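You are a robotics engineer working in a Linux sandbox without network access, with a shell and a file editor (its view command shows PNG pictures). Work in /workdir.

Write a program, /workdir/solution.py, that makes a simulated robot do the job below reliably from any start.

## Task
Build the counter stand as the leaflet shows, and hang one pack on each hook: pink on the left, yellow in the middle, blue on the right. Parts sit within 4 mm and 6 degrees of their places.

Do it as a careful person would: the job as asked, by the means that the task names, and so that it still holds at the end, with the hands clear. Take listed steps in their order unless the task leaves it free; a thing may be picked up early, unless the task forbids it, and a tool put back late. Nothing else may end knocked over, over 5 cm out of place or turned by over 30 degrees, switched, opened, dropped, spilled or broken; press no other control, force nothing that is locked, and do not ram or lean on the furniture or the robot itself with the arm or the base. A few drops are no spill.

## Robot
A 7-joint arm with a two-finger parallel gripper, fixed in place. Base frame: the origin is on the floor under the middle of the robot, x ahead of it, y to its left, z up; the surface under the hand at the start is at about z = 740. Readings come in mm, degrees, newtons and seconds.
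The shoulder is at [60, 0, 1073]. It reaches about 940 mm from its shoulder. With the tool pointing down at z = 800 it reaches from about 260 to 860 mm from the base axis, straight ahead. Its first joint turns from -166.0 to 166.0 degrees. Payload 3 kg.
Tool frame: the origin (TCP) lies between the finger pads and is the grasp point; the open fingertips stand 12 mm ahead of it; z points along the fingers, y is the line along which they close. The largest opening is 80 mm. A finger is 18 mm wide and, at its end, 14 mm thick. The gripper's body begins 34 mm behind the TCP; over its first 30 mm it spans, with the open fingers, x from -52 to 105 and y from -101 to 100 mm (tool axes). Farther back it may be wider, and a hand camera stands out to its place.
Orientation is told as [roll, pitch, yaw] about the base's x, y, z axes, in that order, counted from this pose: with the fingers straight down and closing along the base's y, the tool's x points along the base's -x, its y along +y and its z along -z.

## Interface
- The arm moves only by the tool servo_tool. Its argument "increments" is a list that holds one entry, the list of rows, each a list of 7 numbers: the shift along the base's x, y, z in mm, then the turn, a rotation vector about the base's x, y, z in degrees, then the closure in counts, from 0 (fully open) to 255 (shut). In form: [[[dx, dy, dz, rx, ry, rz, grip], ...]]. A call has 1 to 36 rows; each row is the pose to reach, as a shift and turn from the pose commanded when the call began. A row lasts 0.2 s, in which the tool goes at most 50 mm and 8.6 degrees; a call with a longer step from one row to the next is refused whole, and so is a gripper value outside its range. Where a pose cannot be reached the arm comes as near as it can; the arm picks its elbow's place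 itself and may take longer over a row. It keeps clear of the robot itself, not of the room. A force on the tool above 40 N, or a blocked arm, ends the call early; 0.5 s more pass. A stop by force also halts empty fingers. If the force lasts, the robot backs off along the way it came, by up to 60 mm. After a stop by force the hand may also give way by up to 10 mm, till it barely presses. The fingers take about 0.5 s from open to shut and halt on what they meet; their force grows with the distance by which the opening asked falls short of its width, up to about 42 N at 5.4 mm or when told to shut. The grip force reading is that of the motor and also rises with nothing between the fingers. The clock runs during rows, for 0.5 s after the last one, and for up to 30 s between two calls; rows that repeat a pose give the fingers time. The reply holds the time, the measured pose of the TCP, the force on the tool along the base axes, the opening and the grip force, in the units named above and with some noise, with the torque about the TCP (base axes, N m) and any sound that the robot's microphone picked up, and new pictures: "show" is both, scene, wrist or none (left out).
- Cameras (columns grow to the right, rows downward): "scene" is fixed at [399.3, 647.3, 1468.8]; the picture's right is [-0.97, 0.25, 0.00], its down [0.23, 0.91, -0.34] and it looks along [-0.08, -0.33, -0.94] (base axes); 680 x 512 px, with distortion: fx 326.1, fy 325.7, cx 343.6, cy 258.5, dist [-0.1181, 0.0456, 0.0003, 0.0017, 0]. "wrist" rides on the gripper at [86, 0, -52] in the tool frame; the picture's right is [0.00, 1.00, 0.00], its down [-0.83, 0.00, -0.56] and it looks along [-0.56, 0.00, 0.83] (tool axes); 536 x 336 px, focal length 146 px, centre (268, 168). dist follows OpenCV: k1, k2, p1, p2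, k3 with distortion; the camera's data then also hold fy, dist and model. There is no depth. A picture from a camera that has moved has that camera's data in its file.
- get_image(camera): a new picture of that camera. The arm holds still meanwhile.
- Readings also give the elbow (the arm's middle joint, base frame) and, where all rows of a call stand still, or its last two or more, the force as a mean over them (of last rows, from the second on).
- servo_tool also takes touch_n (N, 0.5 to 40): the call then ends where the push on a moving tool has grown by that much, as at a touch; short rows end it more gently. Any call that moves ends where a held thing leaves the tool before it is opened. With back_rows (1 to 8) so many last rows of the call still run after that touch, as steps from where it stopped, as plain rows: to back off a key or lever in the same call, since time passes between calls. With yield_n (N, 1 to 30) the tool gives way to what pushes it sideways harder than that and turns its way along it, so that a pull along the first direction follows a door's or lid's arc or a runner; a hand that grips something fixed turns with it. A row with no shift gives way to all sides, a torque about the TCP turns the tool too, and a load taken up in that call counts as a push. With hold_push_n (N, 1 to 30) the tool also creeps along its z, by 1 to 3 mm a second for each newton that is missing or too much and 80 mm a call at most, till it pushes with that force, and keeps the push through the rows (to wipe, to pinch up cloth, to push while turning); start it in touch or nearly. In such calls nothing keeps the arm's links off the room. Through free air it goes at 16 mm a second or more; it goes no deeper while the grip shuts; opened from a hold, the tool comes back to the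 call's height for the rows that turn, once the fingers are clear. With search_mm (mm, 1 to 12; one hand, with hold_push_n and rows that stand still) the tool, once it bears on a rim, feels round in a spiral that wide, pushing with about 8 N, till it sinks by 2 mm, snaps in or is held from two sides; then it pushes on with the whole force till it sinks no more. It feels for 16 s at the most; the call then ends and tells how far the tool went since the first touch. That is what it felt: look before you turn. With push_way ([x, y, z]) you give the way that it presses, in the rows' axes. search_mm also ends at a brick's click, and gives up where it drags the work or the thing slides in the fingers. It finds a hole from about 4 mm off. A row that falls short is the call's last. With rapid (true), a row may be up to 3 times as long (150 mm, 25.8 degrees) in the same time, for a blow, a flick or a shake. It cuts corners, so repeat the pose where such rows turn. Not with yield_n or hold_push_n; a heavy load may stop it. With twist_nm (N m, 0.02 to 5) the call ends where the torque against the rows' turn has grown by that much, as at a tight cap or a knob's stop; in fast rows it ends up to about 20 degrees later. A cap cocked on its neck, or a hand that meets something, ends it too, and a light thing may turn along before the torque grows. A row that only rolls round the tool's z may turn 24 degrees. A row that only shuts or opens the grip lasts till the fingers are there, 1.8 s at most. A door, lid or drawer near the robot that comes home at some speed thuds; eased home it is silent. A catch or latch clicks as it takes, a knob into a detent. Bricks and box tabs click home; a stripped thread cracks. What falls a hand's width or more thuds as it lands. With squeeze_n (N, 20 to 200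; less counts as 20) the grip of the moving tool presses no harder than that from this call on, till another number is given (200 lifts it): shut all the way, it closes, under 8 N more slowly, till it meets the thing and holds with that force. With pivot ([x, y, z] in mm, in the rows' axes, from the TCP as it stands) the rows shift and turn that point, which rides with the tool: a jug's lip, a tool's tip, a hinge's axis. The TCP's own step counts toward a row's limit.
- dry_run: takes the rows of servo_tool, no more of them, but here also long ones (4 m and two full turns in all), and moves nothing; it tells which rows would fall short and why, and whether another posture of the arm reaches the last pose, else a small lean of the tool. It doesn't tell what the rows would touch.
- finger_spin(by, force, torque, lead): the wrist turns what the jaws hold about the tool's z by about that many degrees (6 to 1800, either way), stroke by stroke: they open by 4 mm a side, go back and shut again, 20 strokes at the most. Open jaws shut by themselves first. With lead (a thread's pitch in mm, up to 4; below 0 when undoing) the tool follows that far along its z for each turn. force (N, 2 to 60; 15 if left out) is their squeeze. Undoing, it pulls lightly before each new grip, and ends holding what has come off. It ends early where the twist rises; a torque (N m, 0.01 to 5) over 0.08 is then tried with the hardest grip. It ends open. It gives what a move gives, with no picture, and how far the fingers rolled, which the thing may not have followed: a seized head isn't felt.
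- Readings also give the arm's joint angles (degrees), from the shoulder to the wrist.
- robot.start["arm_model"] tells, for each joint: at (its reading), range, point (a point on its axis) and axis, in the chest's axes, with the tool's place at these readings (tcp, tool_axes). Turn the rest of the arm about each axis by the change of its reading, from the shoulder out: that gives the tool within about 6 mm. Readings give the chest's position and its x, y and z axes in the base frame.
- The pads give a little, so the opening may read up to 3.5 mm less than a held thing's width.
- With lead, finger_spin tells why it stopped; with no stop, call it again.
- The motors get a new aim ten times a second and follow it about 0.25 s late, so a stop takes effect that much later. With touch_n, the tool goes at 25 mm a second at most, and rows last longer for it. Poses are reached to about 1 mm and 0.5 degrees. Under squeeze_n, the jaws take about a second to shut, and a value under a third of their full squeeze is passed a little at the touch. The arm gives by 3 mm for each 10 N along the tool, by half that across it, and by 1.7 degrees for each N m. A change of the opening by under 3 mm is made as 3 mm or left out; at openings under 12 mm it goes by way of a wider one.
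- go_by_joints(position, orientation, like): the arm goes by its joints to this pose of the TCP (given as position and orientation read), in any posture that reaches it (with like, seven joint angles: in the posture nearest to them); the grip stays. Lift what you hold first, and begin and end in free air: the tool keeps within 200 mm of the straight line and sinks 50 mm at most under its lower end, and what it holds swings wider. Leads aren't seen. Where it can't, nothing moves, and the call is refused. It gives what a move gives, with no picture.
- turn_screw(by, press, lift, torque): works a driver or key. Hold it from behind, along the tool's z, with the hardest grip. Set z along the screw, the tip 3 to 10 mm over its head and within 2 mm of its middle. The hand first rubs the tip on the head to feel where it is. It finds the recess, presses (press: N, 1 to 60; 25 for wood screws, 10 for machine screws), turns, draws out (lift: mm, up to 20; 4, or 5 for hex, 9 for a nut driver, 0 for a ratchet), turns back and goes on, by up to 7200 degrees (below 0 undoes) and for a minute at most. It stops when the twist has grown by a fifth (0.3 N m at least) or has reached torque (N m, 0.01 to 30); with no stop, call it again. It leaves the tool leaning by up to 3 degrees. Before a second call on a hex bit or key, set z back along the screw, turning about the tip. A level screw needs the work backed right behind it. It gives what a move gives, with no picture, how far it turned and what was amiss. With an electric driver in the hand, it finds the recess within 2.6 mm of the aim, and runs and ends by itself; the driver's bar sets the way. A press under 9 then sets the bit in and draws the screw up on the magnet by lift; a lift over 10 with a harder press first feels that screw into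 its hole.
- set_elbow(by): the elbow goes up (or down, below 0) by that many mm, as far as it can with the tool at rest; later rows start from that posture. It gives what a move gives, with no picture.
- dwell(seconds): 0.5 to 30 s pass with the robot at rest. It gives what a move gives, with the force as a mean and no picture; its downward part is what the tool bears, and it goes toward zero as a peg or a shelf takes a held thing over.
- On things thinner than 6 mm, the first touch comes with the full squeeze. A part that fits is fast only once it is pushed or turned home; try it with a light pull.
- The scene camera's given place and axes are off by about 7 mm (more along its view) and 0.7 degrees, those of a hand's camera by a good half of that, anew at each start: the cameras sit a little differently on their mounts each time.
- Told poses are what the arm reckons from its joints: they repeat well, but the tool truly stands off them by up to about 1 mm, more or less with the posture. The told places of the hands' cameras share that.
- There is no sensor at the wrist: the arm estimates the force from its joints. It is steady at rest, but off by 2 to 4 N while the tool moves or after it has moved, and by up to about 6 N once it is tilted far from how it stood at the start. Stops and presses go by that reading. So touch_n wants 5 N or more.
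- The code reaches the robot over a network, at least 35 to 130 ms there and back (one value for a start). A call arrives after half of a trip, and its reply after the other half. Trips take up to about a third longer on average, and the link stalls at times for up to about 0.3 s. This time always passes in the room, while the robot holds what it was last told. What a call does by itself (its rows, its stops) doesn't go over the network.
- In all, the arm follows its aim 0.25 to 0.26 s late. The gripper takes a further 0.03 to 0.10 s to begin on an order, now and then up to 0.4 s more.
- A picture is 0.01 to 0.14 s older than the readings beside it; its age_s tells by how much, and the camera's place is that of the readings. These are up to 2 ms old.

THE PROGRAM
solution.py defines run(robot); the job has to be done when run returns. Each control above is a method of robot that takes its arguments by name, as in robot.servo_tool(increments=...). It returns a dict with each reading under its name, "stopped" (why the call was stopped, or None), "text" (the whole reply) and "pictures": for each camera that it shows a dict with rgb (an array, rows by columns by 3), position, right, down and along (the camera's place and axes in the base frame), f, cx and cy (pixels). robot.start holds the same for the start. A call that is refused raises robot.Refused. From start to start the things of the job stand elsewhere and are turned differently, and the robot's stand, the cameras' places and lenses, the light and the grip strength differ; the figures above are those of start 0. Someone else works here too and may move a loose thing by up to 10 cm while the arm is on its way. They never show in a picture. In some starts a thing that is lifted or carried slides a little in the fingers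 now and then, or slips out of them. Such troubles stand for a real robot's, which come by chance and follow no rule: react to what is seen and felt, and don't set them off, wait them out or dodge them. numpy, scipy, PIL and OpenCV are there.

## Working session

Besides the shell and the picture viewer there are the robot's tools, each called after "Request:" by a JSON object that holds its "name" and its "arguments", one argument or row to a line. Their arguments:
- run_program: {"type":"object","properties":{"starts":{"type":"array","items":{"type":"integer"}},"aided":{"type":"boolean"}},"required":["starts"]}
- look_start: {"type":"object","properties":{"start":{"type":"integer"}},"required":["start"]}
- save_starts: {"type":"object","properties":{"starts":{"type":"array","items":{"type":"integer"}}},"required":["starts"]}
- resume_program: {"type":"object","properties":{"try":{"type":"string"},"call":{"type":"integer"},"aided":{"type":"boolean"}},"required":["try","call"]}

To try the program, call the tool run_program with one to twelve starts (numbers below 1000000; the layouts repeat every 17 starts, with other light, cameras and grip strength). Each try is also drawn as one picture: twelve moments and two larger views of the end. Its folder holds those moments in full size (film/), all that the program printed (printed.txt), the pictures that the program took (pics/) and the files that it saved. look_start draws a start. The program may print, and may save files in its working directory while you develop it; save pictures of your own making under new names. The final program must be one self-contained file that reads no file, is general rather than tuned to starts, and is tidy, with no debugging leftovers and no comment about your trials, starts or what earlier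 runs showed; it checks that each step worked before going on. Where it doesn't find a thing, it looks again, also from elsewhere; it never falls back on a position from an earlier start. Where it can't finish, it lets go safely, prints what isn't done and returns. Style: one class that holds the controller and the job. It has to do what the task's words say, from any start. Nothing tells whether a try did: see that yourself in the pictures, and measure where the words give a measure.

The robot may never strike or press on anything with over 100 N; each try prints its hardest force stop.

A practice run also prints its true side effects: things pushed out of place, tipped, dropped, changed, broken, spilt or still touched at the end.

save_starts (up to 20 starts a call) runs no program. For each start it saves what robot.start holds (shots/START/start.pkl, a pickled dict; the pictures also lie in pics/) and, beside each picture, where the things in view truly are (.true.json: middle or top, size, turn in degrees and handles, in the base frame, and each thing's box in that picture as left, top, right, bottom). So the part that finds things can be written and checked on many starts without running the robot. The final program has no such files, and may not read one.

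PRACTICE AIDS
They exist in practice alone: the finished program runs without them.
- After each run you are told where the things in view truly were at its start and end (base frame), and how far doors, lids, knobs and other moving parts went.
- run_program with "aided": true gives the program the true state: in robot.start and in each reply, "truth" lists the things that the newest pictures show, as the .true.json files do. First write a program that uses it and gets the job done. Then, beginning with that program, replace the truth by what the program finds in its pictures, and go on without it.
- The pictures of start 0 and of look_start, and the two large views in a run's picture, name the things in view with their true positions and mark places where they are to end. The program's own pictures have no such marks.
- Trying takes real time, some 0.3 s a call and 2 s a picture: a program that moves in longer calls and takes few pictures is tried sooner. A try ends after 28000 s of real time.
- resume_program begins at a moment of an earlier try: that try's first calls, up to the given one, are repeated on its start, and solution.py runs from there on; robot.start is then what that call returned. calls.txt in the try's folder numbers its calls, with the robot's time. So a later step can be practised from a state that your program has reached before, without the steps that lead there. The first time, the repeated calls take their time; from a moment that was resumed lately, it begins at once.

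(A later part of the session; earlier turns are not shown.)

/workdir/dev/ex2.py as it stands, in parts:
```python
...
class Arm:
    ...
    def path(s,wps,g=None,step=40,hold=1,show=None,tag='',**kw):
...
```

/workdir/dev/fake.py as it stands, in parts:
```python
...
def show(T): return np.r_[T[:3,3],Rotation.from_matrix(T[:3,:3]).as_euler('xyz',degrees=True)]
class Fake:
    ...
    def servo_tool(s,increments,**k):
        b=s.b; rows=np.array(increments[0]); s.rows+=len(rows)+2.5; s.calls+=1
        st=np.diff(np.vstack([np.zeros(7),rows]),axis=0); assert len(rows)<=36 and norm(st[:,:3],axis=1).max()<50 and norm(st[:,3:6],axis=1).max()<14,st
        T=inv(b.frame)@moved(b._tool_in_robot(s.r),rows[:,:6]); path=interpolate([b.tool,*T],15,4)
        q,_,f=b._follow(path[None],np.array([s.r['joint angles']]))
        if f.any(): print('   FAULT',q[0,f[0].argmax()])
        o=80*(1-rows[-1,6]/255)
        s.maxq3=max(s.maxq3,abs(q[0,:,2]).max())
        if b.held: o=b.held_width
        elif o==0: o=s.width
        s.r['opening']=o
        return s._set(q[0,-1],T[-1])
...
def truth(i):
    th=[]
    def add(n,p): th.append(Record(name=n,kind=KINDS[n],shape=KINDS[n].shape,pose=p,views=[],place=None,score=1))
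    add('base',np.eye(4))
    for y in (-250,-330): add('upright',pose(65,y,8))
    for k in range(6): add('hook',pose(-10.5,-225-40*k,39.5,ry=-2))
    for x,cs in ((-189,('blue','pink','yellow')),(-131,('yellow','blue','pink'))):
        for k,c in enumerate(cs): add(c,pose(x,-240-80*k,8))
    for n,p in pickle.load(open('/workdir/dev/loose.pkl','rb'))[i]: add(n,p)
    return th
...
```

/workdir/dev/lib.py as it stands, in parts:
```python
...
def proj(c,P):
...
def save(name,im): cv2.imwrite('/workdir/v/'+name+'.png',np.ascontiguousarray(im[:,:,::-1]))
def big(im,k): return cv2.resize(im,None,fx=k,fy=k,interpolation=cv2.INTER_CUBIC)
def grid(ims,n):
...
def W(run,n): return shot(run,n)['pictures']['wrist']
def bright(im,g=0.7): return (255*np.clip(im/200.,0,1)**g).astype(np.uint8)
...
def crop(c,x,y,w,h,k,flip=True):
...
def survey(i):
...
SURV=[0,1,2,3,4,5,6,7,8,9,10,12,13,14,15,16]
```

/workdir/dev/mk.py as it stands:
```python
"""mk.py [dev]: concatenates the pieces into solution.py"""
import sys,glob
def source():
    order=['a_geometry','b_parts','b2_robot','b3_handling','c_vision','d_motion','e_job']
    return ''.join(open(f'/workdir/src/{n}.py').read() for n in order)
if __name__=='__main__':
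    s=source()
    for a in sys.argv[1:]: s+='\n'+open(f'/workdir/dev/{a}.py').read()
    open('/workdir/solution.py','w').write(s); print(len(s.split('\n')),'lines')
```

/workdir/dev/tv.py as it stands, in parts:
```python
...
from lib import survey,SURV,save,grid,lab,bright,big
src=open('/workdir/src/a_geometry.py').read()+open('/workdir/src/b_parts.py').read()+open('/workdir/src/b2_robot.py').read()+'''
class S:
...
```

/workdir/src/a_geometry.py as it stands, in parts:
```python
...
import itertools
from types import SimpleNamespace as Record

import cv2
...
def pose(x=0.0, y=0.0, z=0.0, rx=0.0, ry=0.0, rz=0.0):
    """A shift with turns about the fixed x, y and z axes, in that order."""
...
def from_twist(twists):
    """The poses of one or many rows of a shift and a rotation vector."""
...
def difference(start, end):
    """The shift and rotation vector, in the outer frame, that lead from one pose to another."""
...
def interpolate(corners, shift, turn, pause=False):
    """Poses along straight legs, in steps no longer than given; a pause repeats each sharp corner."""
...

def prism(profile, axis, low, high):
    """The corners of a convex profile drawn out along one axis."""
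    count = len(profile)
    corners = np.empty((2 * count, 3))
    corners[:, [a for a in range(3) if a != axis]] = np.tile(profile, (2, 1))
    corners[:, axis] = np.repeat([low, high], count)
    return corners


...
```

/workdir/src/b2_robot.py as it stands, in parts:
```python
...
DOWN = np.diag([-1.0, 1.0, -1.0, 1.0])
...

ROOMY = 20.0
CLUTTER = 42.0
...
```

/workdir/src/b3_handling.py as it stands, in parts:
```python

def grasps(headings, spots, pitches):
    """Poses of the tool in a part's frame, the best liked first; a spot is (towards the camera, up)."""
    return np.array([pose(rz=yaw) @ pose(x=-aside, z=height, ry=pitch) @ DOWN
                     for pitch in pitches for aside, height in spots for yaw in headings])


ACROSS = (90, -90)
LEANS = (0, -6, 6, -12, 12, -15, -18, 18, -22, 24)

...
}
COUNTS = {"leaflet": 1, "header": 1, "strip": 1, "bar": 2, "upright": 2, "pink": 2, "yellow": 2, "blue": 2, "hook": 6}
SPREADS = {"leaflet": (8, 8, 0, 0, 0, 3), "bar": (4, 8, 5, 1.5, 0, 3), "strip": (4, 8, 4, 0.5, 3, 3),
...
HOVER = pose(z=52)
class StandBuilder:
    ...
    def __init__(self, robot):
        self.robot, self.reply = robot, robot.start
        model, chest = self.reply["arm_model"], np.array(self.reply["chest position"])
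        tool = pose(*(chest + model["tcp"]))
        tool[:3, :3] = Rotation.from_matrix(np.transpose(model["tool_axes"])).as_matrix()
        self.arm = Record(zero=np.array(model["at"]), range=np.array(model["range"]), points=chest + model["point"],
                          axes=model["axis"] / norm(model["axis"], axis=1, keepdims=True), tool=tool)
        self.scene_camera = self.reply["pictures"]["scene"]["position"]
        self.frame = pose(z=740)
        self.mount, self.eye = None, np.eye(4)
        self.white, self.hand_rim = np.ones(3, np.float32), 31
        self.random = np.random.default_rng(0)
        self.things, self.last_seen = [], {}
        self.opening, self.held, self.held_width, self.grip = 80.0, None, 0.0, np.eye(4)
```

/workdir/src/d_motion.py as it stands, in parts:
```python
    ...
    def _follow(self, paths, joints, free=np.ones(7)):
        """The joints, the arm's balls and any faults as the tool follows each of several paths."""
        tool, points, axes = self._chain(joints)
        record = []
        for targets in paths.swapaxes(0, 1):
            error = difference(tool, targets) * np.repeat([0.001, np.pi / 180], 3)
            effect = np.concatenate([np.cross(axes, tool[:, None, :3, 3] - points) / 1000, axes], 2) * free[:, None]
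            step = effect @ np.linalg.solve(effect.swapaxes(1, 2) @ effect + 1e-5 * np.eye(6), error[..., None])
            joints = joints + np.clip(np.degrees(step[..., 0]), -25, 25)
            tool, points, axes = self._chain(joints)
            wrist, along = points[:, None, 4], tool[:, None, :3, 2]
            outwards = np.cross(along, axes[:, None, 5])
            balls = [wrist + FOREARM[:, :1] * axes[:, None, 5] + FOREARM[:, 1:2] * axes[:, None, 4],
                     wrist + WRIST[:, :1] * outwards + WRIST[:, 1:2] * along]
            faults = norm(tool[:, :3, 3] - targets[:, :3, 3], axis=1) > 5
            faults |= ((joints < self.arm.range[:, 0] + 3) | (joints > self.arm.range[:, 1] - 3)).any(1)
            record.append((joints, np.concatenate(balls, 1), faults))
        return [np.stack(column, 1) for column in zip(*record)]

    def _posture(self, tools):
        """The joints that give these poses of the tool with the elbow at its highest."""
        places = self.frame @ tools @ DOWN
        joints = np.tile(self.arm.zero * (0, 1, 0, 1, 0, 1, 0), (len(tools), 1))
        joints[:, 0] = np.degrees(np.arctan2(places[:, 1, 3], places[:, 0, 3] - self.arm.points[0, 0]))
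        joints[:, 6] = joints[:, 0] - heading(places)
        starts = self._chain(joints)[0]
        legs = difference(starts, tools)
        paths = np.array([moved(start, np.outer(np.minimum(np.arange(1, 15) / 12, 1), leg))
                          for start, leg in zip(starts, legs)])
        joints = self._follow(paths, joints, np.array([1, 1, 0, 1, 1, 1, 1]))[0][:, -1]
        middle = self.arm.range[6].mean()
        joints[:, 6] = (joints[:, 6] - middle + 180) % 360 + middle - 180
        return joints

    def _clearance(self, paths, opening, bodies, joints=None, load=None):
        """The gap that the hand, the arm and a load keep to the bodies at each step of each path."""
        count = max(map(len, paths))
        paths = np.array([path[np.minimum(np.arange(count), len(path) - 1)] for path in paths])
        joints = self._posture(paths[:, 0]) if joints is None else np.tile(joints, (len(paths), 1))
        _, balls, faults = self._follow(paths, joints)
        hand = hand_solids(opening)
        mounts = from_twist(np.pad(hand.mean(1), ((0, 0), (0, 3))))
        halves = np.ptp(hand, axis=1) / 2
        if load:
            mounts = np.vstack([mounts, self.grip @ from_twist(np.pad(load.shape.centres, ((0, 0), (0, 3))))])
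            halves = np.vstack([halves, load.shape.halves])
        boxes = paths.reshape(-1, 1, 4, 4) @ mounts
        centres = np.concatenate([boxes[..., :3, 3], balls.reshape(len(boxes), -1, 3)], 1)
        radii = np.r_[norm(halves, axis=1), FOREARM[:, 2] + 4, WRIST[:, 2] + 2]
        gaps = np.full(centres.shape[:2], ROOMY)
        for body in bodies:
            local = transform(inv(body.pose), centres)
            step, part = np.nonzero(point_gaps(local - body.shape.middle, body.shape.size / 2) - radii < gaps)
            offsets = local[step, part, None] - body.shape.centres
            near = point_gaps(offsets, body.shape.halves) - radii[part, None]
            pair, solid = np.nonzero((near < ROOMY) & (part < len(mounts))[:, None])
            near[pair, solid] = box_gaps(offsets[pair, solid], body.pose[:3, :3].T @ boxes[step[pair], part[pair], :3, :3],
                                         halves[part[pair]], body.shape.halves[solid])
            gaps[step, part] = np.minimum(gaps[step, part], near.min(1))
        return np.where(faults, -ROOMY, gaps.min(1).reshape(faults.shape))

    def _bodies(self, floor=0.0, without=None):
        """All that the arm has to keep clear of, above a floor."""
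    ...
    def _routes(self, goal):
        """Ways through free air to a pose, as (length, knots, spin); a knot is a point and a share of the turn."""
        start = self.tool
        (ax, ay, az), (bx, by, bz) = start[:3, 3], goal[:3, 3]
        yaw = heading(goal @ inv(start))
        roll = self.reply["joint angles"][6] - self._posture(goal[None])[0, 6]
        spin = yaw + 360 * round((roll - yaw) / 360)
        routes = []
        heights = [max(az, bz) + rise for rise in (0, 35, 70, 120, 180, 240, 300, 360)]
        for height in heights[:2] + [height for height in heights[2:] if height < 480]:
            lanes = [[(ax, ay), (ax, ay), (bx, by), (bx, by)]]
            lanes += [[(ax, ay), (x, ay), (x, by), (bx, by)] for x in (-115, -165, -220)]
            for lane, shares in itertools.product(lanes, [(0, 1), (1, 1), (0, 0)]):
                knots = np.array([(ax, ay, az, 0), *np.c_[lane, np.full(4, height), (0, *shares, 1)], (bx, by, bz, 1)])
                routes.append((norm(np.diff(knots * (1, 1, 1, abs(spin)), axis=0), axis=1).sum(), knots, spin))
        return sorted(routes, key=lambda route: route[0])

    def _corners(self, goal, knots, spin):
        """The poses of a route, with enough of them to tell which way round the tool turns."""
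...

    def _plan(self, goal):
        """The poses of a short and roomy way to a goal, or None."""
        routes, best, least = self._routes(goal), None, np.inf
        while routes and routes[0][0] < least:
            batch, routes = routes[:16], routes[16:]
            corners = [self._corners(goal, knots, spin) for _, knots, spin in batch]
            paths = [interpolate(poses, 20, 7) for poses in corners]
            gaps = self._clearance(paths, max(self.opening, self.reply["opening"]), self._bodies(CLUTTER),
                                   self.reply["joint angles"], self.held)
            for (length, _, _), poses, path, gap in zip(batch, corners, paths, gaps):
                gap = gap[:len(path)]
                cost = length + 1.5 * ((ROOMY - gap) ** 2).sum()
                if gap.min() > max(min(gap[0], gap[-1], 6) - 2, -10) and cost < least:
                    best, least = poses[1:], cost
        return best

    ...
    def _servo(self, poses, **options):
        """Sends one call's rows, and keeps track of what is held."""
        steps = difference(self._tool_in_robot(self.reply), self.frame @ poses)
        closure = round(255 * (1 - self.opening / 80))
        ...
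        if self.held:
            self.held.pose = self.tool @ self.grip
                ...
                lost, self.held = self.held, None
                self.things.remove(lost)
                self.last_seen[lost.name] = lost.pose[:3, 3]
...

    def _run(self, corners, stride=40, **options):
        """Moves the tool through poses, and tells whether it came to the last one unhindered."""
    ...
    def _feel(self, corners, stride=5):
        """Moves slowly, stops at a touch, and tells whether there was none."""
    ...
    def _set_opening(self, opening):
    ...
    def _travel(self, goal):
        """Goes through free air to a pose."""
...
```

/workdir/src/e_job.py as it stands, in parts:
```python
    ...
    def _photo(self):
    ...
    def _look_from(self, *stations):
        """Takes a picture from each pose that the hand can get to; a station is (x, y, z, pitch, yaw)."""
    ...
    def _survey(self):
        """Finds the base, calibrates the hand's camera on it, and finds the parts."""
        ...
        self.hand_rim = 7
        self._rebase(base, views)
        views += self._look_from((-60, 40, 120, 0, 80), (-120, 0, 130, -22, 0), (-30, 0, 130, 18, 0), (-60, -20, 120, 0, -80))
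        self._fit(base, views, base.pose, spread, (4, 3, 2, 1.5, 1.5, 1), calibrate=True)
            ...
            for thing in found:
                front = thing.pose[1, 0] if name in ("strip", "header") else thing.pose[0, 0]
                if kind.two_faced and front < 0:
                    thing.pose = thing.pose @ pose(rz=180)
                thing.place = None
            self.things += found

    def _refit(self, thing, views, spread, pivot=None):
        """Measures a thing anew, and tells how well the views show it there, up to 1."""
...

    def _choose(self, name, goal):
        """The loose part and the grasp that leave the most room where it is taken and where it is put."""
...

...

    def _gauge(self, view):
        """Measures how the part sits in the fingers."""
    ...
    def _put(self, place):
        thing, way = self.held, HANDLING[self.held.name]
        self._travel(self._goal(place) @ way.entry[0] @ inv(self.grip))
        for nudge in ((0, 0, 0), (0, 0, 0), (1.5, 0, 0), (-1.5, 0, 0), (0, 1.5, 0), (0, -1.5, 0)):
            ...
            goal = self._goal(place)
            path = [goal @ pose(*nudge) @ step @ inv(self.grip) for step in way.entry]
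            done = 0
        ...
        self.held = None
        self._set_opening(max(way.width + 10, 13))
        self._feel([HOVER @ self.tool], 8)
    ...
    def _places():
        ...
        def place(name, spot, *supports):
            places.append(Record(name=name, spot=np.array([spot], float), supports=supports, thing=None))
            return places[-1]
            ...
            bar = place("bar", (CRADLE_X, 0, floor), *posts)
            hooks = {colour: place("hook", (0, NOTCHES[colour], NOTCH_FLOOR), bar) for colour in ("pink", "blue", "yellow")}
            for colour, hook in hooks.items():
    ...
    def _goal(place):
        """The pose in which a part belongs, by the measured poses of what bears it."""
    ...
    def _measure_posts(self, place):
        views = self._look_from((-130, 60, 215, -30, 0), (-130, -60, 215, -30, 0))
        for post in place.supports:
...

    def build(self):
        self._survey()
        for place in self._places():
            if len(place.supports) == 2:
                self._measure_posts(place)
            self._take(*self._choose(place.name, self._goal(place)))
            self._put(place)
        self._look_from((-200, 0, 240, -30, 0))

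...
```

```bash
cd /workdir; python3 - <<'E'
s=open('src/b3_handling.py').read()
s=s.replace("LEANS = (0, -6, 6, -12, 12, -15, -18, 18, -22, 24)","LEANS = (0, -6, 6, -12, 12, -16, 16, -19, 20, 25, 30, 36)")
open('src/b3_handling.py','w').write(s)
s=open('src/e_job.py').read()
s=s.replace('("pink", "blue", "yellow")','("blue", "pink", "yellow")')
open('src/e_job.py','w').write(s)
import pickle,sys
sys.path.insert(0,'dev')
from fake import pose
L=pickle.load(open('dev/loose.pkl','rb'))
L[2].append(('bar',pose(-75,235,8,rz=90))); L[6].append(('bar',pose(-80,490,0,rz=90))); L[9].append(('bar',pose(-80,490,0,rz=90)))
pickle.dump(L,open('dev/loose.pkl','wb'))
E
cd dev; export OMP_NUM_THREADS=1; (python3 fake.py 0 1 2 3 4 5 6 7 > /tmp/f1 & python3 fake.py 8 9 10 12 13 14 15 16 > /tmp/f2; wait); cat /tmp/f1 /tmp/f2
```

```text
   NO WAY [-120.    0.  130.   -0.  -22.    0.] [-30.   0. 130.   0.  18.   0.] None [ 37.1   9.2   0.  153.2 -33.1  -5.   25.6] [[ 44.3  28.1   0.  107.8  -0.2  62.   -0.5]]
ERR there is no free way
0  | rows 19s calls 7 pics 6 elbow 1 q3 31 cpu 1
   NO WAY [-120.   -0.  130.   -0.  -22.    0.] [-30.   0. 130.   0.  18.   0.] None [ 42.2   5.3  15.4 155.7  70.4  -6.3 -59.2] [[ 44.2  21.    0.  119.7  -0.3  57.4  -0.6]]
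ERR there is no free way
1  | rows 19s calls 7 pics 6 elbow 1 q3 29 cpu 1
   NO WAY [-46.3  21.  168.1   0.    0.   90. ] [-212.7   10.4   66.9    0.2    0.3   98.8] None [  8.5  -2.6 -12.5 149.6  -1.   33.  -93.1] [[  -9.8   -1.7    0.   177.6   -4.8    4.2 -103.7]]
ERR there is no free way
2 views 9 up0/-25:14 up0/-25:20 st90/0:6 ba90/0:10 !5 ho-90/-16:7 ho90/-16:7 ho90/0:9 bl90/0:2 pi-90/0:2 ye90/0:2 ba90/0:-20 | rows 297s calls 128 pics 39 elbow 8 q3 61 cpu 6
3 views 9 up0/-25:14 up0/-25:20 st-90/0:8 ba90/0:9 ho-90/-16:7 ho90/-16:7 ho90/0:9 bl90/0:2 pi-90/0:2 ye90/0:2 ba90/0:-0 ho90/-6:9 ho-90/25:9 ho-90/36:7 bl90/0:2 pi-90/0:2 ye90/0:2 he90/0:20 | rows 533s calls 228 pics 66 elbow 10 q3 155 cpu 8
4 views 10 up0/-25:14 up0/-25:20 st90/0:8 ba90/0:8 ho-90/-16:7 ho90/-16:7 ho90/0:9 bl90/0:2 pi-90/0:2 ye90/0:2 ba90/0:-4 ho90/-6:9 ho-90/25:9 ho-90/36:7 bl90/0:2 pi-90/0:2 ye90/0:2 he90/0:20 | rows 552s calls 238 pics 70 elbow 15 q3 94 cpu 8
5 views 10 up0/-25:14 up0/-25:20 st90/0:7 ba90/0:10 ho-90/-16:7 ho90/-16:7 ho90/6:9 bl90/0:2 pi-90/0:2 ye90/0:2 ba90/0:10 ho90/-6:9 ho90/-6:9 ho-90/36:7 bl90/0:2 pi-90/0:2 ye90/0:2 he90/0:20 | rows 552s calls 237 pics 70 elbow 15 q3 71 cpu 8
   NO WAY [-120.    0.  130.    0.  -22.   -0.] [-30.   0. 130.   0.  18.   0.] None [ 40.7   5.5   0.6 152.4  75.3   1.3 -78.7] [[ 34.2  22.3   0.  117.5  -3.9  57.9  -8.2]]
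ERR there is no free way
6  | rows 19s calls 7 pics 6 elbow 1 q3 26 cpu 1
   FAULT [   7.1   84.   -35.9    0.1   43.2  111.6 -124.7]
   NO WAY [ -11.  -385.   105.5   -2.    -6.    90.2] [-14.3 -85.  293.4   0.   -6.   90. ] hook [   8.9   60.3   -0.    57.1    6.7   64.7 -129.2] [[  30.8   20.2    0.    96.6    6.4   64.8 -107. ]]
ERR there is no free way
7 views 10 up0/-25:14 up0/-25:20 st90/0:6 ba90/0:8 ho-90/-16:7 ho90/-16:7 ho90/0:9 bl90/0:2 pi-90/0:2 ye90/0:2 ba90/0:-2 ho90/-6:9 | rows 357s calls 151 pics 48 elbow 7 q3 47 cpu 7
   NO WAY [-120.   -0.  130.   -0.  -22.    0.] [-30.   0. 130.   0.  18.   0.] None [ 42.2   5.3  15.3 155.7  70.1  -6.3 -58.9] [[ 44.2  21.    0.  119.6  -0.3  57.4  -0.6]]
ERR there is no free way
8  | rows 21s calls 8 pics 6 elbow 2 q3 50 cpu 1
   NO WAY [-12.3   0.  290.8   0.    0.   90. ] [ -11.  -385.   105.5   -2.    -6.    90.2] None [ 55.3  26.7 -13.4  88.1   6.6  66.  -94.4] [[  13.9   65.8    0.    47.     6.6   68.7 -123.7]]
ERR there is no free way
9 views 10 up0/-25:14 up0/-25:20 st-90/0:7 ba90/0:2 ho-90/-16:7 ho90/-16:7 ho90/0:9 bl90/0:2 pi-90/0:2 ye90/0:2 ba90/0:1 ho90/-6:9 | rows 344s calls 149 pics 47 elbow 10 q3 48 cpu 7
10 views 10 up0/-25:14 up0/-25:20 st90/0:6 ba90/0:1 ho-90/-16:7 ho90/-16:7 ho90/0:9 bl90/0:2 pi-90/0:2 ye90/0:2 ba90/0:5 ho90/-6:9 ho-90/25:9 ho-90/36:7 bl90/0:2 pi-90/0:2 ye90/0:2 he90/0:20 | rows 541s calls 232 pics 71 elbow 10 q3 57 cpu 8
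   NO WAY [-130.  -60.  215.   -0.  -30.   -0.] [ 68.3 102.   70.1   0.5  -4.5 -88.8] None [ 23.4   3.7   8.3 141.9  50.2   8.1 -61.8] [[45.3 48.3  0.  85.3 -6.3 46.  93.4]]
ERR there is no free way
12 views 10 up0/-25:14 up0/-25:20 st-90/0:6 ba90/0:-4 ho-90/-16:7 ho90/-16:7 ho90/0:9 bl90/0:2 pi-90/0:2 ye90/0:2 ba-90/-6:-43 | rows 316s calls 134 pics 44 elbow 9 q3 44 cpu 6
   NO WAY [  0.   -0.  377.6   0.    0.   90. ] [-200.    0.  240.    0.  -30.    0.] None [ 59.1   7.8 -20.8 102.3   2.9  70.4 -97.5] [[ 41.4 -24.    0.  170.5  26.5   4.  -29.5]]
ERR there is no free way
13 views 10 up0/-25:14 up0/-25:20 st-90/0:6 ba90/0:10 ho-90/-16:7 ho90/-16:7 ho90/0:9 bl90/0:2 pi-90/0:2 ye90/0:2 ba-90/0:2 ho90/-6:9 ho-90/25:9 ho-90/36:7 bl90/0:2 pi-90/0:2 ye90/0:2 he90/0:20 | rows 537s calls 231 pics 70 elbow 10 q3 67 cpu 8
   NO WAY [-120.   -0.  130.    0.  -22.   -0.] [-30.   0. 130.   0.  18.   0.] None [ 51.3   5.4   6.5 154.9  73.8  -5.5 -62.1] [[ 44.2  21.    0.  119.6  -0.3  57.4  -0.6]]
ERR there is no free way
14  | rows 19s calls 7 pics 6 elbow 1 q3 20 cpu 1
   NO WAY [ -11.  -385.   105.5    2.    -6.   -90.2] [-14.3 -85.  293.4   0.   -6.  -90. ] hook [ 7.9 62.7  0.  54.4 -4.2 57.8 55.1] [[29.4 20.6  0.  96.6 -6.6 61.3 77.5]]
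ERR there is no free way
15 views 10 up0/-25:14 up0/-25:20 st-90/0:7 ba90/0:10 ho-90/-16:7 ho90/-16:7 ho90/0:9 bl90/0:2 pi-90/0:2 ye90/0:2 ba90/0:2 ho-90/-6:9 | rows 363s calls 154 pics 48 elbow 9 q3 48 cpu 7
   NO WAY [-130.  -60.  215.   -0.  -30.   -0.] [  -0.2  202.7   68.     0.7  -12.3 -177.5] None [ 38.1  -4.8   0.  152.6  56.    4.2 -62. ] [[  58.3   38.5    0.   101.4    2.    52.4 -170.6]]
ERR there is no free way
16 views 10 up0/-25:14 up0/-25:20 st-90/0:-3 ba90/0:10 ho-90/-16:7 ho90/-16:7 ho90/0:9 bl90/0:2 pi-90/0:2 ye90/0:2 ba90/-12:-24 | rows 314s calls 133 pics 44 elbow 8 q3 64 cpu 6
```

```bash
cd /workdir; python3 - <<'E'
import sys; sys.path.insert(0,'/workdir/dev')
from lib import *
ims=[bright(W(7,n)['rgb'][::-1,::-1]) for n in (11,12,16,17,18,20)]
save('a',big(grid(ims,2),1.3))
E
```

```text
(no output)
```

View /workdir/v/a.png

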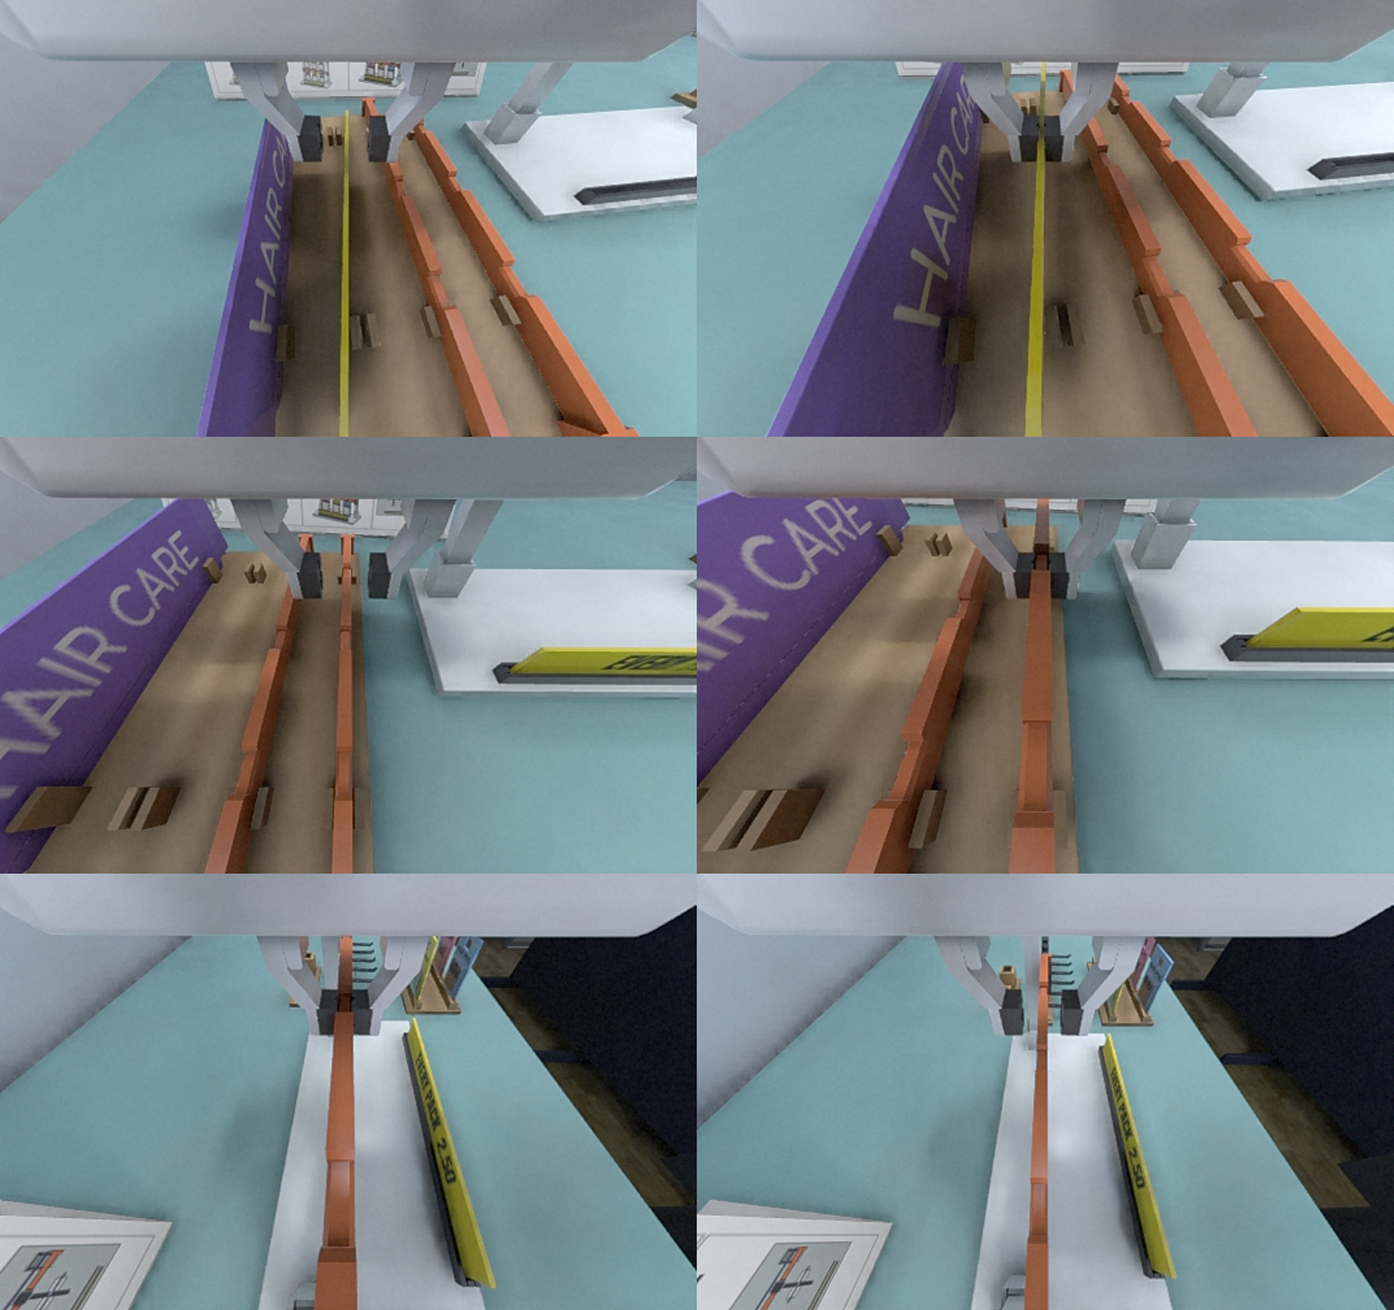

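```bash
cd /workdir; python3 - <<'E'
import sys; sys.path.insert(0,'/workdir/dev')
from lib import *
from scipy.spatial.transform import Rotation as Rot
ims=[]
for i in SURV:
    d=survey(i); F=Rot.from_euler('z',d['yaw'],degrees=True).as_matrix(); c=d['L'][0]['pictures']['scene']
    p=(np.array(c['position'])-d['O'])@F
    print(i,p.round(), ((np.array([60,0,1073])-d['O'])@F).round())
    if p[1]>450:
        c={k:(np.array(v) if k!='rgb' and not np.isscalar(v) else v) for k,v in c.items()}
        u=proj(c,d['O']+F@[-75,386,40]).astype(int); ims.append(crop(c,u[0]-100,u[1]-70,200,140,3,False))
for n in (21,22,23): ims.append(cv2.resize(bright(W(7,n)['rgb'][::-1,::-1]),(600,420)))
save('a',grid(ims[:2]+ims[-3:-1],2))
E
```

```text
0 [100. 225. 729.] [-598.    7.  333.]
1 [150. 224. 569.] [-547.    8.  333.]
2 [-486.  546.  730.] [-480.   50.  333.]
3 [-368. -594.  572.] [-530.   50.  333.]
4 [-365. -347.  570.] [-530.  150.  333.]
5 [101. 176. 729.] [-598.  -42.  333.]
6 [152. 324. 729.] [-547.  108.  333.]
7 [ 50. 275. 729.] [-648.   58.  333.]
8 [151. 225. 729.] [-547.    8.  333.]
9 [-232.  246.  729.] [-697.    8.  333.]
10 [100. 274. 730.] [-597.   58.  333.]
12 [ 50. 324. 730.] [-647.  108.  333.]
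13 [100. 275. 729.] [-597.   58.  333.]
14 [149. 225. 569.] [-547.    8.  333.]
15 [ 51. 326. 569.] [-647.  108.  333.]
16 [103. 271. 729.] [-597.   58.  333.]
```

View /workdir/v/a.png

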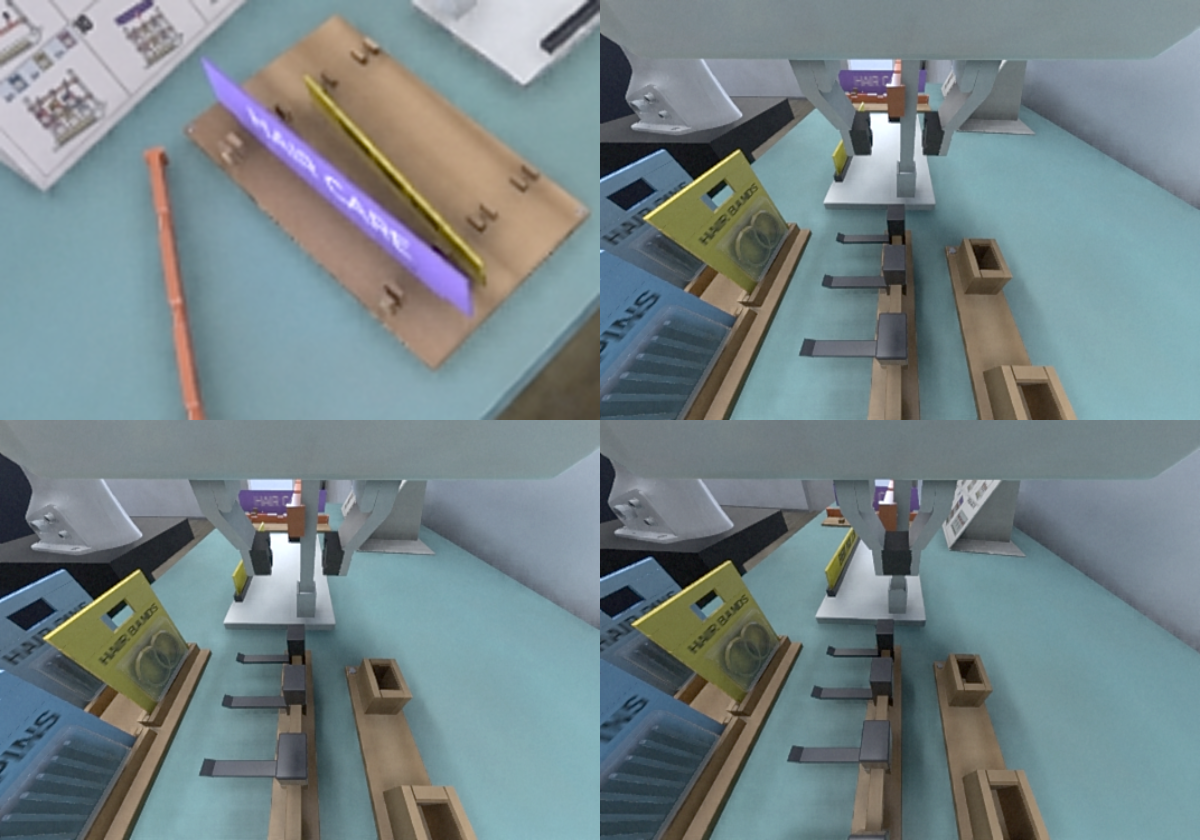

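```bash
cd /workdir; python3 - <<'E'
s=open('src/d_motion.py').read()
s=s.replace('''"""The joints, the arm's balls and any faults as the tool follows each of several paths."""''','''"""The joints, the arm's balls and its ease (below 0 it fails) as the tool follows each of many paths."""''')
i=s.index("            faults = norm(tool[:, :3, 3]"); j=s.index("        return [np.stack(column, 1)")
s=s[:i]+'''            ease = np.minimum(joints - self.arm.low, self.arm.high - joints) * EASE_PER_DEGREE
            ease = np.minimum(ease.min(1), 25 - 5 * norm(tool[:, :3, 3] - targets[:, :3, 3], axis=1))
            record.append((joints, np.concatenate(balls, 1), ease))
'''+s[j:]
s=s.replace("middle = self.arm.range[6].mean()","middle = (self.arm.low[6] + self.arm.high[6]) / 2")
s=s.replace("_, balls, faults = self._follow","_, balls, ease = self._follow").replace("return np.where(faults, -ROOMY, gaps.min(1).reshape(faults.shape))","return np.clip(gaps.min(1).reshape(ease.shape), -50, np.maximum(ease, -50))")
i=s.index("        heights = [max(az, bz)"); j=s.index("        return sorted(routes")
s=s[:i]+'''        heights = [max(az, bz) + rise for rise in (0, 35, 70, 120, 180, 240, 300, 360)]
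        lanes = [(ax, bx), (-115, -115), (-165, -165), (-220, -220)]
        for height, (near, far), plumb, shares in itertools.product(
                heights[:2] + [height for height in heights[2:] if height < 480], lanes, (500, 70),
                [(0, 1), (1, 1), (0, 0)]):
            if height - min(az, bz) > plumb or plumb == 500:
                knots = np.array([(ax, ay, az, 0), (ax, ay, min(height, az + plumb), 0), (near, ay, height, shares[0]),
                                  (far, by, height, shares[1]), (bx, by, min(height, bz + plumb), 1), (bx, by, bz, 1)])
                routes.append((norm(np.diff(knots * (1, 1, 1, abs(spin)), axis=0), axis=1).sum(), knots, spin))
'''+s[j:]
s=s.replace("gap.min() > max(min(gap[0], gap[-1], 6) - 2, -10)","gap.min() > min(gap[0], gap[-1], 6) - 2").replace("batch, routes = routes[:16], routes[16:]","batch, routes = routes[:24], routes[24:]")
open('src/d_motion.py','w').write(s)
s=open('src/b2_robot.py').read()
s=s.replace('''ROOMY = 20.0''','''# The joints keep off a stretched elbow, a straight wrist and an elbow swung far out.
EASY_LOW = (-180, -180, -100, 36, -180, 0, -360)
EASY_HIGH = (180, 180, 100, 180, 180, 180, 360)
EASE_PER_DEGREE = np.array([1, 1, 0.5, 0.7, 1, 0.8, 1])

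ROOMY = 20.0''')
open('src/b2_robot.py','w').write(s)
s=open('src/b3_handling.py').read()
s=s.replace('''zero=np.array(model["at"]), range=np.array(model["range"]), points=chest + model["point"],
                          axes=model["axis"] / norm(model["axis"], axis=1, keepdims=True), tool=tool)''','''zero=np.array(model["at"]), points=chest + model["point"], tool=tool,
                          axes=model["axis"] / norm(model["axis"], axis=1, keepdims=True),
                          low=np.maximum(low, EASY_LOW), high=np.minimum(high, EASY_HIGH))''').replace("        self.arm = Record(",'        low, high = np.transpose(model["range"])\n        self.arm = Record(')
i=s.index("def grasps("); j=s.index("COUNTS =")
s=s[:i]+'''def handling(width, opening, headings, spots, pitches, rolls, entry):
    """How a kind of part is taken and put.

    It is that wide in the fingers, which open so far to take it.  A grasp is the tool's pose in the
    part's frame, at a spot given as (towards the camera, up); the first spot and pitch are the best
    liked.  A roll tips the hand away from a neighbour as it takes the part.  The entry is the way
    into its place, as poses in the frame of that place.
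    """
    choices = list(itertools.product(headings, spots, pitches))
    grasps = [pose(rz=yaw) @ pose(x=-spot[0], z=spot[1], ry=pitch) @ DOWN for yaw, spot, pitch in choices]
    costs = [abs(pitch - pitches[0]) / 12 + norm(np.subtract(spot, spots[0]) / (20, 5)) for _, spot, pitch in choices]
    return Record(width=width, opening=opening, grasps=np.array(grasps), costs=np.array(costs), rolls=rolls,
                  release=max(width + 10, 13), entry=entry)


ACROSS = (90, -90)
LEANS = (0, -12, 12, -24, 24, -6, 6, -16, 16, -19, 20, 30, 36)
ROLLS = (0, -6, 6, -11, 11, -17, 17)
HANDLING = {
    "upright": handling(20, 44, (0,), [(0, 266)], (-25, -15, -35, 0), (0,), [pose(z=46), pose(z=-3)]),
    "strip": handling(3, 18, ACROSS, [(30, 31), (30, 35), (30, 39)], LEANS[:3], ROLLS, [pose(z=38), pose(z=-3)]),
    "bar": handling(8, 24, ACROSS, [(0, 14), (22, 17), (-22, 17), (55, 17), (-55, 17)], LEANS[:5], ROLLS,
                    [pose(-25, 3, 24), pose(-4, 3, 24, rz=-1.5), pose(-4, -1.5, 24, rz=-1.5), pose(0.3, -1.5, 24),
                     pose(0.3, 0, 20), pose(z=-3)]),
    "hook": handling(15.1, 31, ACROSS, [(0, 14)], LEANS, (0,),
                     [pose(-2, 0, 36), pose(-2, 0, 13), pose(0.3, 0, 13), pose(z=-3)]),
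    "header": handling(3, 20, ACROSS, [(0, 58), (30, 58)], LEANS[:5], (0,), [pose(z=40), pose(z=-3)]),
    **dict.fromkeys(NOTCHES, handling(2.2, 18, ACROSS, [(-21, 92.5)], LEANS[:7], (0,),
                                      [pose(x=-42, z=32), pose(x=-40, z=5.3), pose(z=5.3), pose(z=0.7)])),
}
SET_DOWN = [pose(z=45), pose(z=-3)]
'''+s[j:]
open('src/b3_handling.py','w').write(s)

s=open('src/e_job.py').read()
s=s.replace("(-120, 0, 130, -22, 0), (-30, 0, 130, 18, 0)","(-10, 0, 150, -20, 30), (-90, 0, 130, 22, 0)")
s=s.replace('''                front = thing.pose[1, 0] if name in ("strip", "header") else thing.pose[0, 0]
                if kind.two_faced and front < 0:
                    thing.pose = thing.pose @ pose(rz=180)
''','')
i=s.index("    def _choose("); j=s.index("    def _gauge(")
s=s[:i]+'''    def _options(self, thing, goal, entry):
        """The best way to take a part so that there is room where it is taken and where it is put."""
        way = HANDLING[thing.name]
        paths = [interpolate([*(goal @ step @ grasp for step in entry[:-1]), goal @ grasp, HOVER @ goal @ grasp], 20, 7)
                 for grasp in way.grasps]
        putting = self._clearance(paths, way.release, self._bodies(without=thing)).min(1)
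        wrists = self._posture(goal @ way.grasps)[:, 6]
        best = None
        for roll, flip in itertools.product(way.rolls, (0, 180) if thing.kind.two_faced else (0,)):
            if best and abs(roll) / 2.5 + cramp(putting).min() > best.cost:
                break
            opening = way.opening + abs(roll) / 3
            tools = thing.pose @ pose(rz=flip) @ way.grasps @ pose(rx=roll)
            paths = np.stack([pose(z=height) @ tools for height in (0, 26, 52)], 1)
            taking = self._clearance(paths, opening, self._bodies(-7, thing)).min(1)
            turns = np.abs(self._posture(tools)[:, 6] - wrists)
            costs = cramp(taking) + cramp(putting) + way.costs + abs(roll) / 2.5 + turns / 200
            k = costs.argmin()
            if not best or costs[k] < best.cost:
                best = Record(thing=thing, cost=costs[k], room=min(taking[k], putting[k]), flip=flip, roll=roll,
                              grasp=way.grasps[k], opening=opening)
        return best

    def _loose(self, name):
        return [thing for thing in self.things if thing.name == name and thing.place is None]

    def _choose(self, place):
        """The loose part for a place; those for the right side come from the right, the rest from near by."""
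        goal = self._goal(place)
        options = [self._options(thing, goal, place.entry) for thing in self._loose(place.name)]
        if not options:
            raise RuntimeError(f"no {place.name} was found")
        side = -1 if goal[1, 3] < -20 and place.name == "hook" else 1
        return min(options, key=lambda option: option.cost + side * norm(option.thing.pose[:2, 3]) / 80)

    def _take(self, option):
        thing, way = option.thing, HANDLING[option.thing.name]
        thing.pose = thing.pose @ pose(rz=option.flip)
        grasp = option.grasp @ pose(rx=option.roll)
        self.opening = option.opening
        self._travel(HOVER @ thing.pose @ grasp)
        thing.views.append(self._photo())
        self._refit(thing, thing.views, (3, 3, 1, 0.5, 1, 2))
        tool = thing.pose @ grasp
        if not self._feel([pose(z=40) @ tool, tool]) and norm(self.tool[:3, 3] - tool[:3, 3]) > 3:
            self._feel([HOVER @ self.tool])
            raise RuntimeError(f"the fingers met something on their way to the {thing.name}")
        self._set_opening(0)
        if not way.width * 0.4 < self.reply["opening"] < way.width + 2:
            self._set_opening(option.opening)
            self._feel([HOVER @ self.tool])
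            raise RuntimeError(f"the fingers missed the {thing.name}")
        off = difference(np.eye(4), inv(self.tool) @ tool)
        self.held, self.held_width = thing, way.width
        self.grip = from_twist(off * (1, 0, 1, 0, 1, 0)) @ inv(option.grasp)
        if not self._run([HOVER @ self.tool], 8, touch_n=25):
            raise RuntimeError(f"the {thing.name} did not come free")

'''+s[j:]
s=s.replace("self._travel(self._goal(place) @ way.entry[0]","self._travel(self._goal(place) @ place.entry[0]").replace("for step in way.entry]","for step in place.entry]").replace("self._set_opening(max(way.width + 10, 13))","self._set_opening(way.release)")
s=s.replace("supports=supports, thing=None))","supports=supports, thing=None,\n                                 entry=HANDLING[name].entry))")
s=s.replace("(-130, 60, 215, -30, 0), (-130, -60, 215, -30, 0)","(-90, 70, 280, -8, 0), (-90, -70, 280, -8, 0)").replace("self._look_from((-200, 0, 240, -30, 0))","self._look_from((-130, 0, 330, -10, 0))")
s=s.replace('''    def build(self):
        self._survey()
''','''    def _fetch_hemmed_bar(self):
        """Sets a bar down on the base if the uprights would later stand in the way of taking it."""
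        goal = pose(CRADLE_X, 0, SOCKET_FLOOR + CRADLE_FLOORS[1])
        posts = [Record(name="post", shape=KINDS["upright"].shape, pose=pose(0, side * POST_Y, SOCKET_FLOOR)) for side in SIDES]
        bars = self._loose("bar")
        before = [self._options(bar, goal, SET_DOWN).cost for bar in bars]
        self.things += posts
        after = [self._options(bar, goal, SET_DOWN).cost for bar in bars]
        del self.things[-2:]
        behind = [20 * (bar.pose[0, 3] > 0) for bar in bars]
        hindrance = np.subtract(after, before) + behind
        if bars and hindrance.max() > 2:
            bar = bars[hindrance.argmax()]
            shelf = Record(name="bar", spot=np.array([(-52, 0, 12.6)]), supports=(), entry=SET_DOWN)
            self._take(self._options(bar, self._goal(shelf), shelf.entry))
            self._put(shelf)
            bar.place = None

    def build(self):
        self._survey()
        self._fetch_hemmed_bar()
''').replace("self._take(*self._choose(place.name, self._goal(place)))","self._take(self._choose(place))")
open('src/e_job.py','w').write(s)
s=open('src/a_geometry.py').read()
s=s.replace('''def prism(''','''def cramp(gap):
    """What it costs to work with so little room."""
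    return np.maximum(10 - gap, 0) ** 2 / 8


def prism(''',1)
s=s.replace("from types import SimpleNamespace as Record\n","from types import SimpleNamespace as Record\n")
open('src/a_geometry.py','w').write(s)
s=open('src/d_motion.py').read()
s=s.replace("self.things.remove(lost)","self.things = [thing for thing in self.things if thing is not lost]")
open('src/d_motion.py','w').write(s)
s=open('dev/fake.py').read()
i=s.index("    def _choose("); j=s.index("    def _plan(")
s=s[:i]+'''    def _take(s,o):
        name=o.thing.name; s.robot.width=HANDLING[name].width
        a=show(o.grasp@DOWN); s.log.append('%s%s%s%s:%.0f'%(name[:2],'/%d'%round(a[4]) if abs(a[4])>1 and name!='upright' else '','r%d'%o.roll if o.roll else '','o%d'%abs(a[1]) if name=='bar' and abs(a[1])>1 else '',o.room))
        if s.verbose: print(name,show(o.thing.pose),a,o.room,o.roll,o.flip)
        super()._take(o)
'''+s[j:]
s=s.replace("(-120, 0, 130, -22, 0), (-30, 0, 130, 18, 0)","(-10, 0, 150, -20, 30), (-90, 0, 130, 22, 0)").replace("if f.any(): print('   FAULT',q[0,f[0].argmax()])","if f.min()<0: print('   FAULT',q[0,f[0].argmin()])")
open('dev/fake.py','w').write(s)
E
cd dev; export OMP_NUM_THREADS=1; (python3 fake.py 0 1 2 3 4 5 6 7 > /tmp/f1 2>&1 & python3 fake.py 8 9 10 12 13 14 15 16 > /tmp/f2 2>&1; wait); cat /tmp/f1 /tmp/f2
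```

```text
0 views 10 up:14 up:18 st:8 ba:9 ho/-16:7 ho/-16:7 ho:9 bl:2 pi:2 ye:2 bar-11:7 ho/-6:9 ho/-19:8 ho/36:7 bl:2 pi:2 ye:2 he:20 | rows 524s calls 230 pics 71 elbow 10 q3 41 cpu 14
1 views 10 up:14 up:17 str-17:1 ba:9 ho/-16:7 ho/-16:7 ho/12:8 bl:2 pi:2 ye:2 bar-11:7 ho/-6:9 ho/-6:9 ho/36:7 bl:2 pi:2 ye:2 he:20 | rows 523s calls 227 pics 71 elbow 9 q3 52 cpu 16
   NO WAY [-212.7   10.4   66.9   -0.3   23.7  -81.3] [-37.3   3.  265.8   0.   24.  -90. ] bar [-19.3   0.2   6.5 168.1  48.1  29.9  22.7] [[-13.9  -9.1   0.  139.4  27.4  59.   59.8]]
ERR there is no free way
2 views 8 up:14 up:18 st:6 ba:9 ho/-16:7 ho/-16:7 ho/12:8 bl:2 pi:2 ye:2 ba/24:4 !2 | rows 325s calls 136 pics 41 elbow 9 q3 64 cpu 13
3 views 10 up:14 up:18 st:8 ba:9 ho/-16:7 ho/-16:7 ho/12:8 bl:2 pi:2 ye:2 bar-11:8 ho/-6:9 ho/-6:9 ho/36:7 bl:2 pi:2 ye:2 he:20 | rows 535s calls 228 pics 71 elbow 8 q3 47 cpu 16
4 views 10 up:14 up:20 st:9 ba:9 ho/-16:7 ho/-16:7 ho:9 bl:2 pi:2 ye:2 bar-17:14 ho/-6:9 ho/24:9 ho/36:7 bl:2 pi:2 ye:2 he:17 | rows 539s calls 234 pics 71 elbow 14 q3 47 cpu 14
5 views 10 up:14 up:17 st:7 ba:10 ho/-16:7 ho/-16:7 ho/6:9 bl:2 pi:2 ye:2 ba:10 ho/-6:9 ho/-6:9 ho/36:7 bl:2 pi:2 ye:2 he:20 | rows 515s calls 227 pics 71 elbow 10 q3 33 cpu 13
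6 views 10 up:14 up:20 str-6:10 ba:13 ho/-16:7 ho/-16:7 ho:9 bl:2 pi:2 ye:2 ba:9 ho/-6:9 ho/-19:8 ho/36:7 bl:2 pi:2 ye:2 he:19 | rows 532s calls 228 pics 71 elbow 7 q3 47 cpu 16
7 views 10 up:14 up:20 st:6 ba:8 ho/-16:7 ho/-16:7 ho:9 bl:2 pi:2 ye:2 bar-11:6 ho/-6:9 ho/16:8 ho/36:7 bl:2 pi:2 ye:2 he:20 | rows 520s calls 226 pics 71 elbow 7 q3 33 cpu 16
8 views 10 up:14 up:17 st:10 ba:12 ho/-16:7 ho/-16:7 ho/12:8 bl:2 pi:2 ye:2 bar-11o55:6 ho/-6:9 ho/-6:9 ho/36:7 bl:2 pi:2 ye:2 he:20 | rows 532s calls 229 pics 71 elbow 9 q3 50 cpu 16
9 views 10 up:14 up:17 st:7 bao22:11 ho/-16:7 ho/-16:7 ho:9 bl:2 pi:2 ye:2 ba:9 ho/-6:9 ho/16:8 ho/36:7 bl:2 pi:2 ye:2 he:20 | rows 532s calls 233 pics 71 elbow 14 q3 49 cpu 15
10 views 10 up:14 up:20 st:6 ba/12:7 ho/-16:7 ho/-16:7 ho:9 bl:2 pi:2 ye:2 ba:8 ho/-6:9 ho/-19:8 ho/36:7 bl:2 pi:2 ye:2 he:20 | rows 529s calls 230 pics 71 elbow 9 q3 51 cpu 14
12 views 10 bao55:3 up:14 up:14 st:6 bao22:5 ho/-16:7 ho/-16:7 ho:9 bl:2 pi:2 ye:2 bar-17:10 ho/-6:9 ho/-16:8 ho/36:7 bl:2 pi:2 ye:2 he:20 | rows 556s calls 243 pics 74 elbow 13 q3 44 cpu 16
13 views 10 bao22:5 up:14 up:20 str-6:8 ba:17 ho/-16:7 ho/-16:7 ho:9 bl:2 pi:2 ye:2 bar-6o55:-27 ho/-6:9 ho/-19:8 ho/36:7 bl:2 pi:2 ye:2 he:20 | rows 538s calls 235 pics 74 elbow 8 q3 46 cpu 14
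14 views 10 up:14 up:17 str11:-5 ba/-12o55:8 !6 !6 ho/-16:7 ho/-16:7 ho/12:8 bl:2 pi:2 ye:2 bar-17:7 ho/-6:9 ho/-6:9 ho/36:7 bl:2 pi:2 ye:2 he:20 | rows 521s calls 226 pics 71 elbow 8 q3 42 cpu 16
15 views 10 up:14 up:14 st:7 ba:12 ho/-16:7 ho/-16:7 ho:9 bl:2 pi:2 ye:2 bao22:10 ho/-6:9 ho/-16:8 ho/36:7 bl:2 pi:2 ye:2 he:20 | rows 541s calls 232 pics 71 elbow 12 q3 60 cpu 16
16 views 10 bao55:5 up:14 up:20 str-17:1 ba:14 ho/-16:7 ho/-16:7 ho:9 bl:2 pi:2 ye:2 bar-6o55:-27 ho/-6:9 ho/-19:8 ho/36:7 bl:2 pi:2 ye:2 he:20 | rows 539s calls 234 pics 74 elbow 7 q3 50 cpu 16
```

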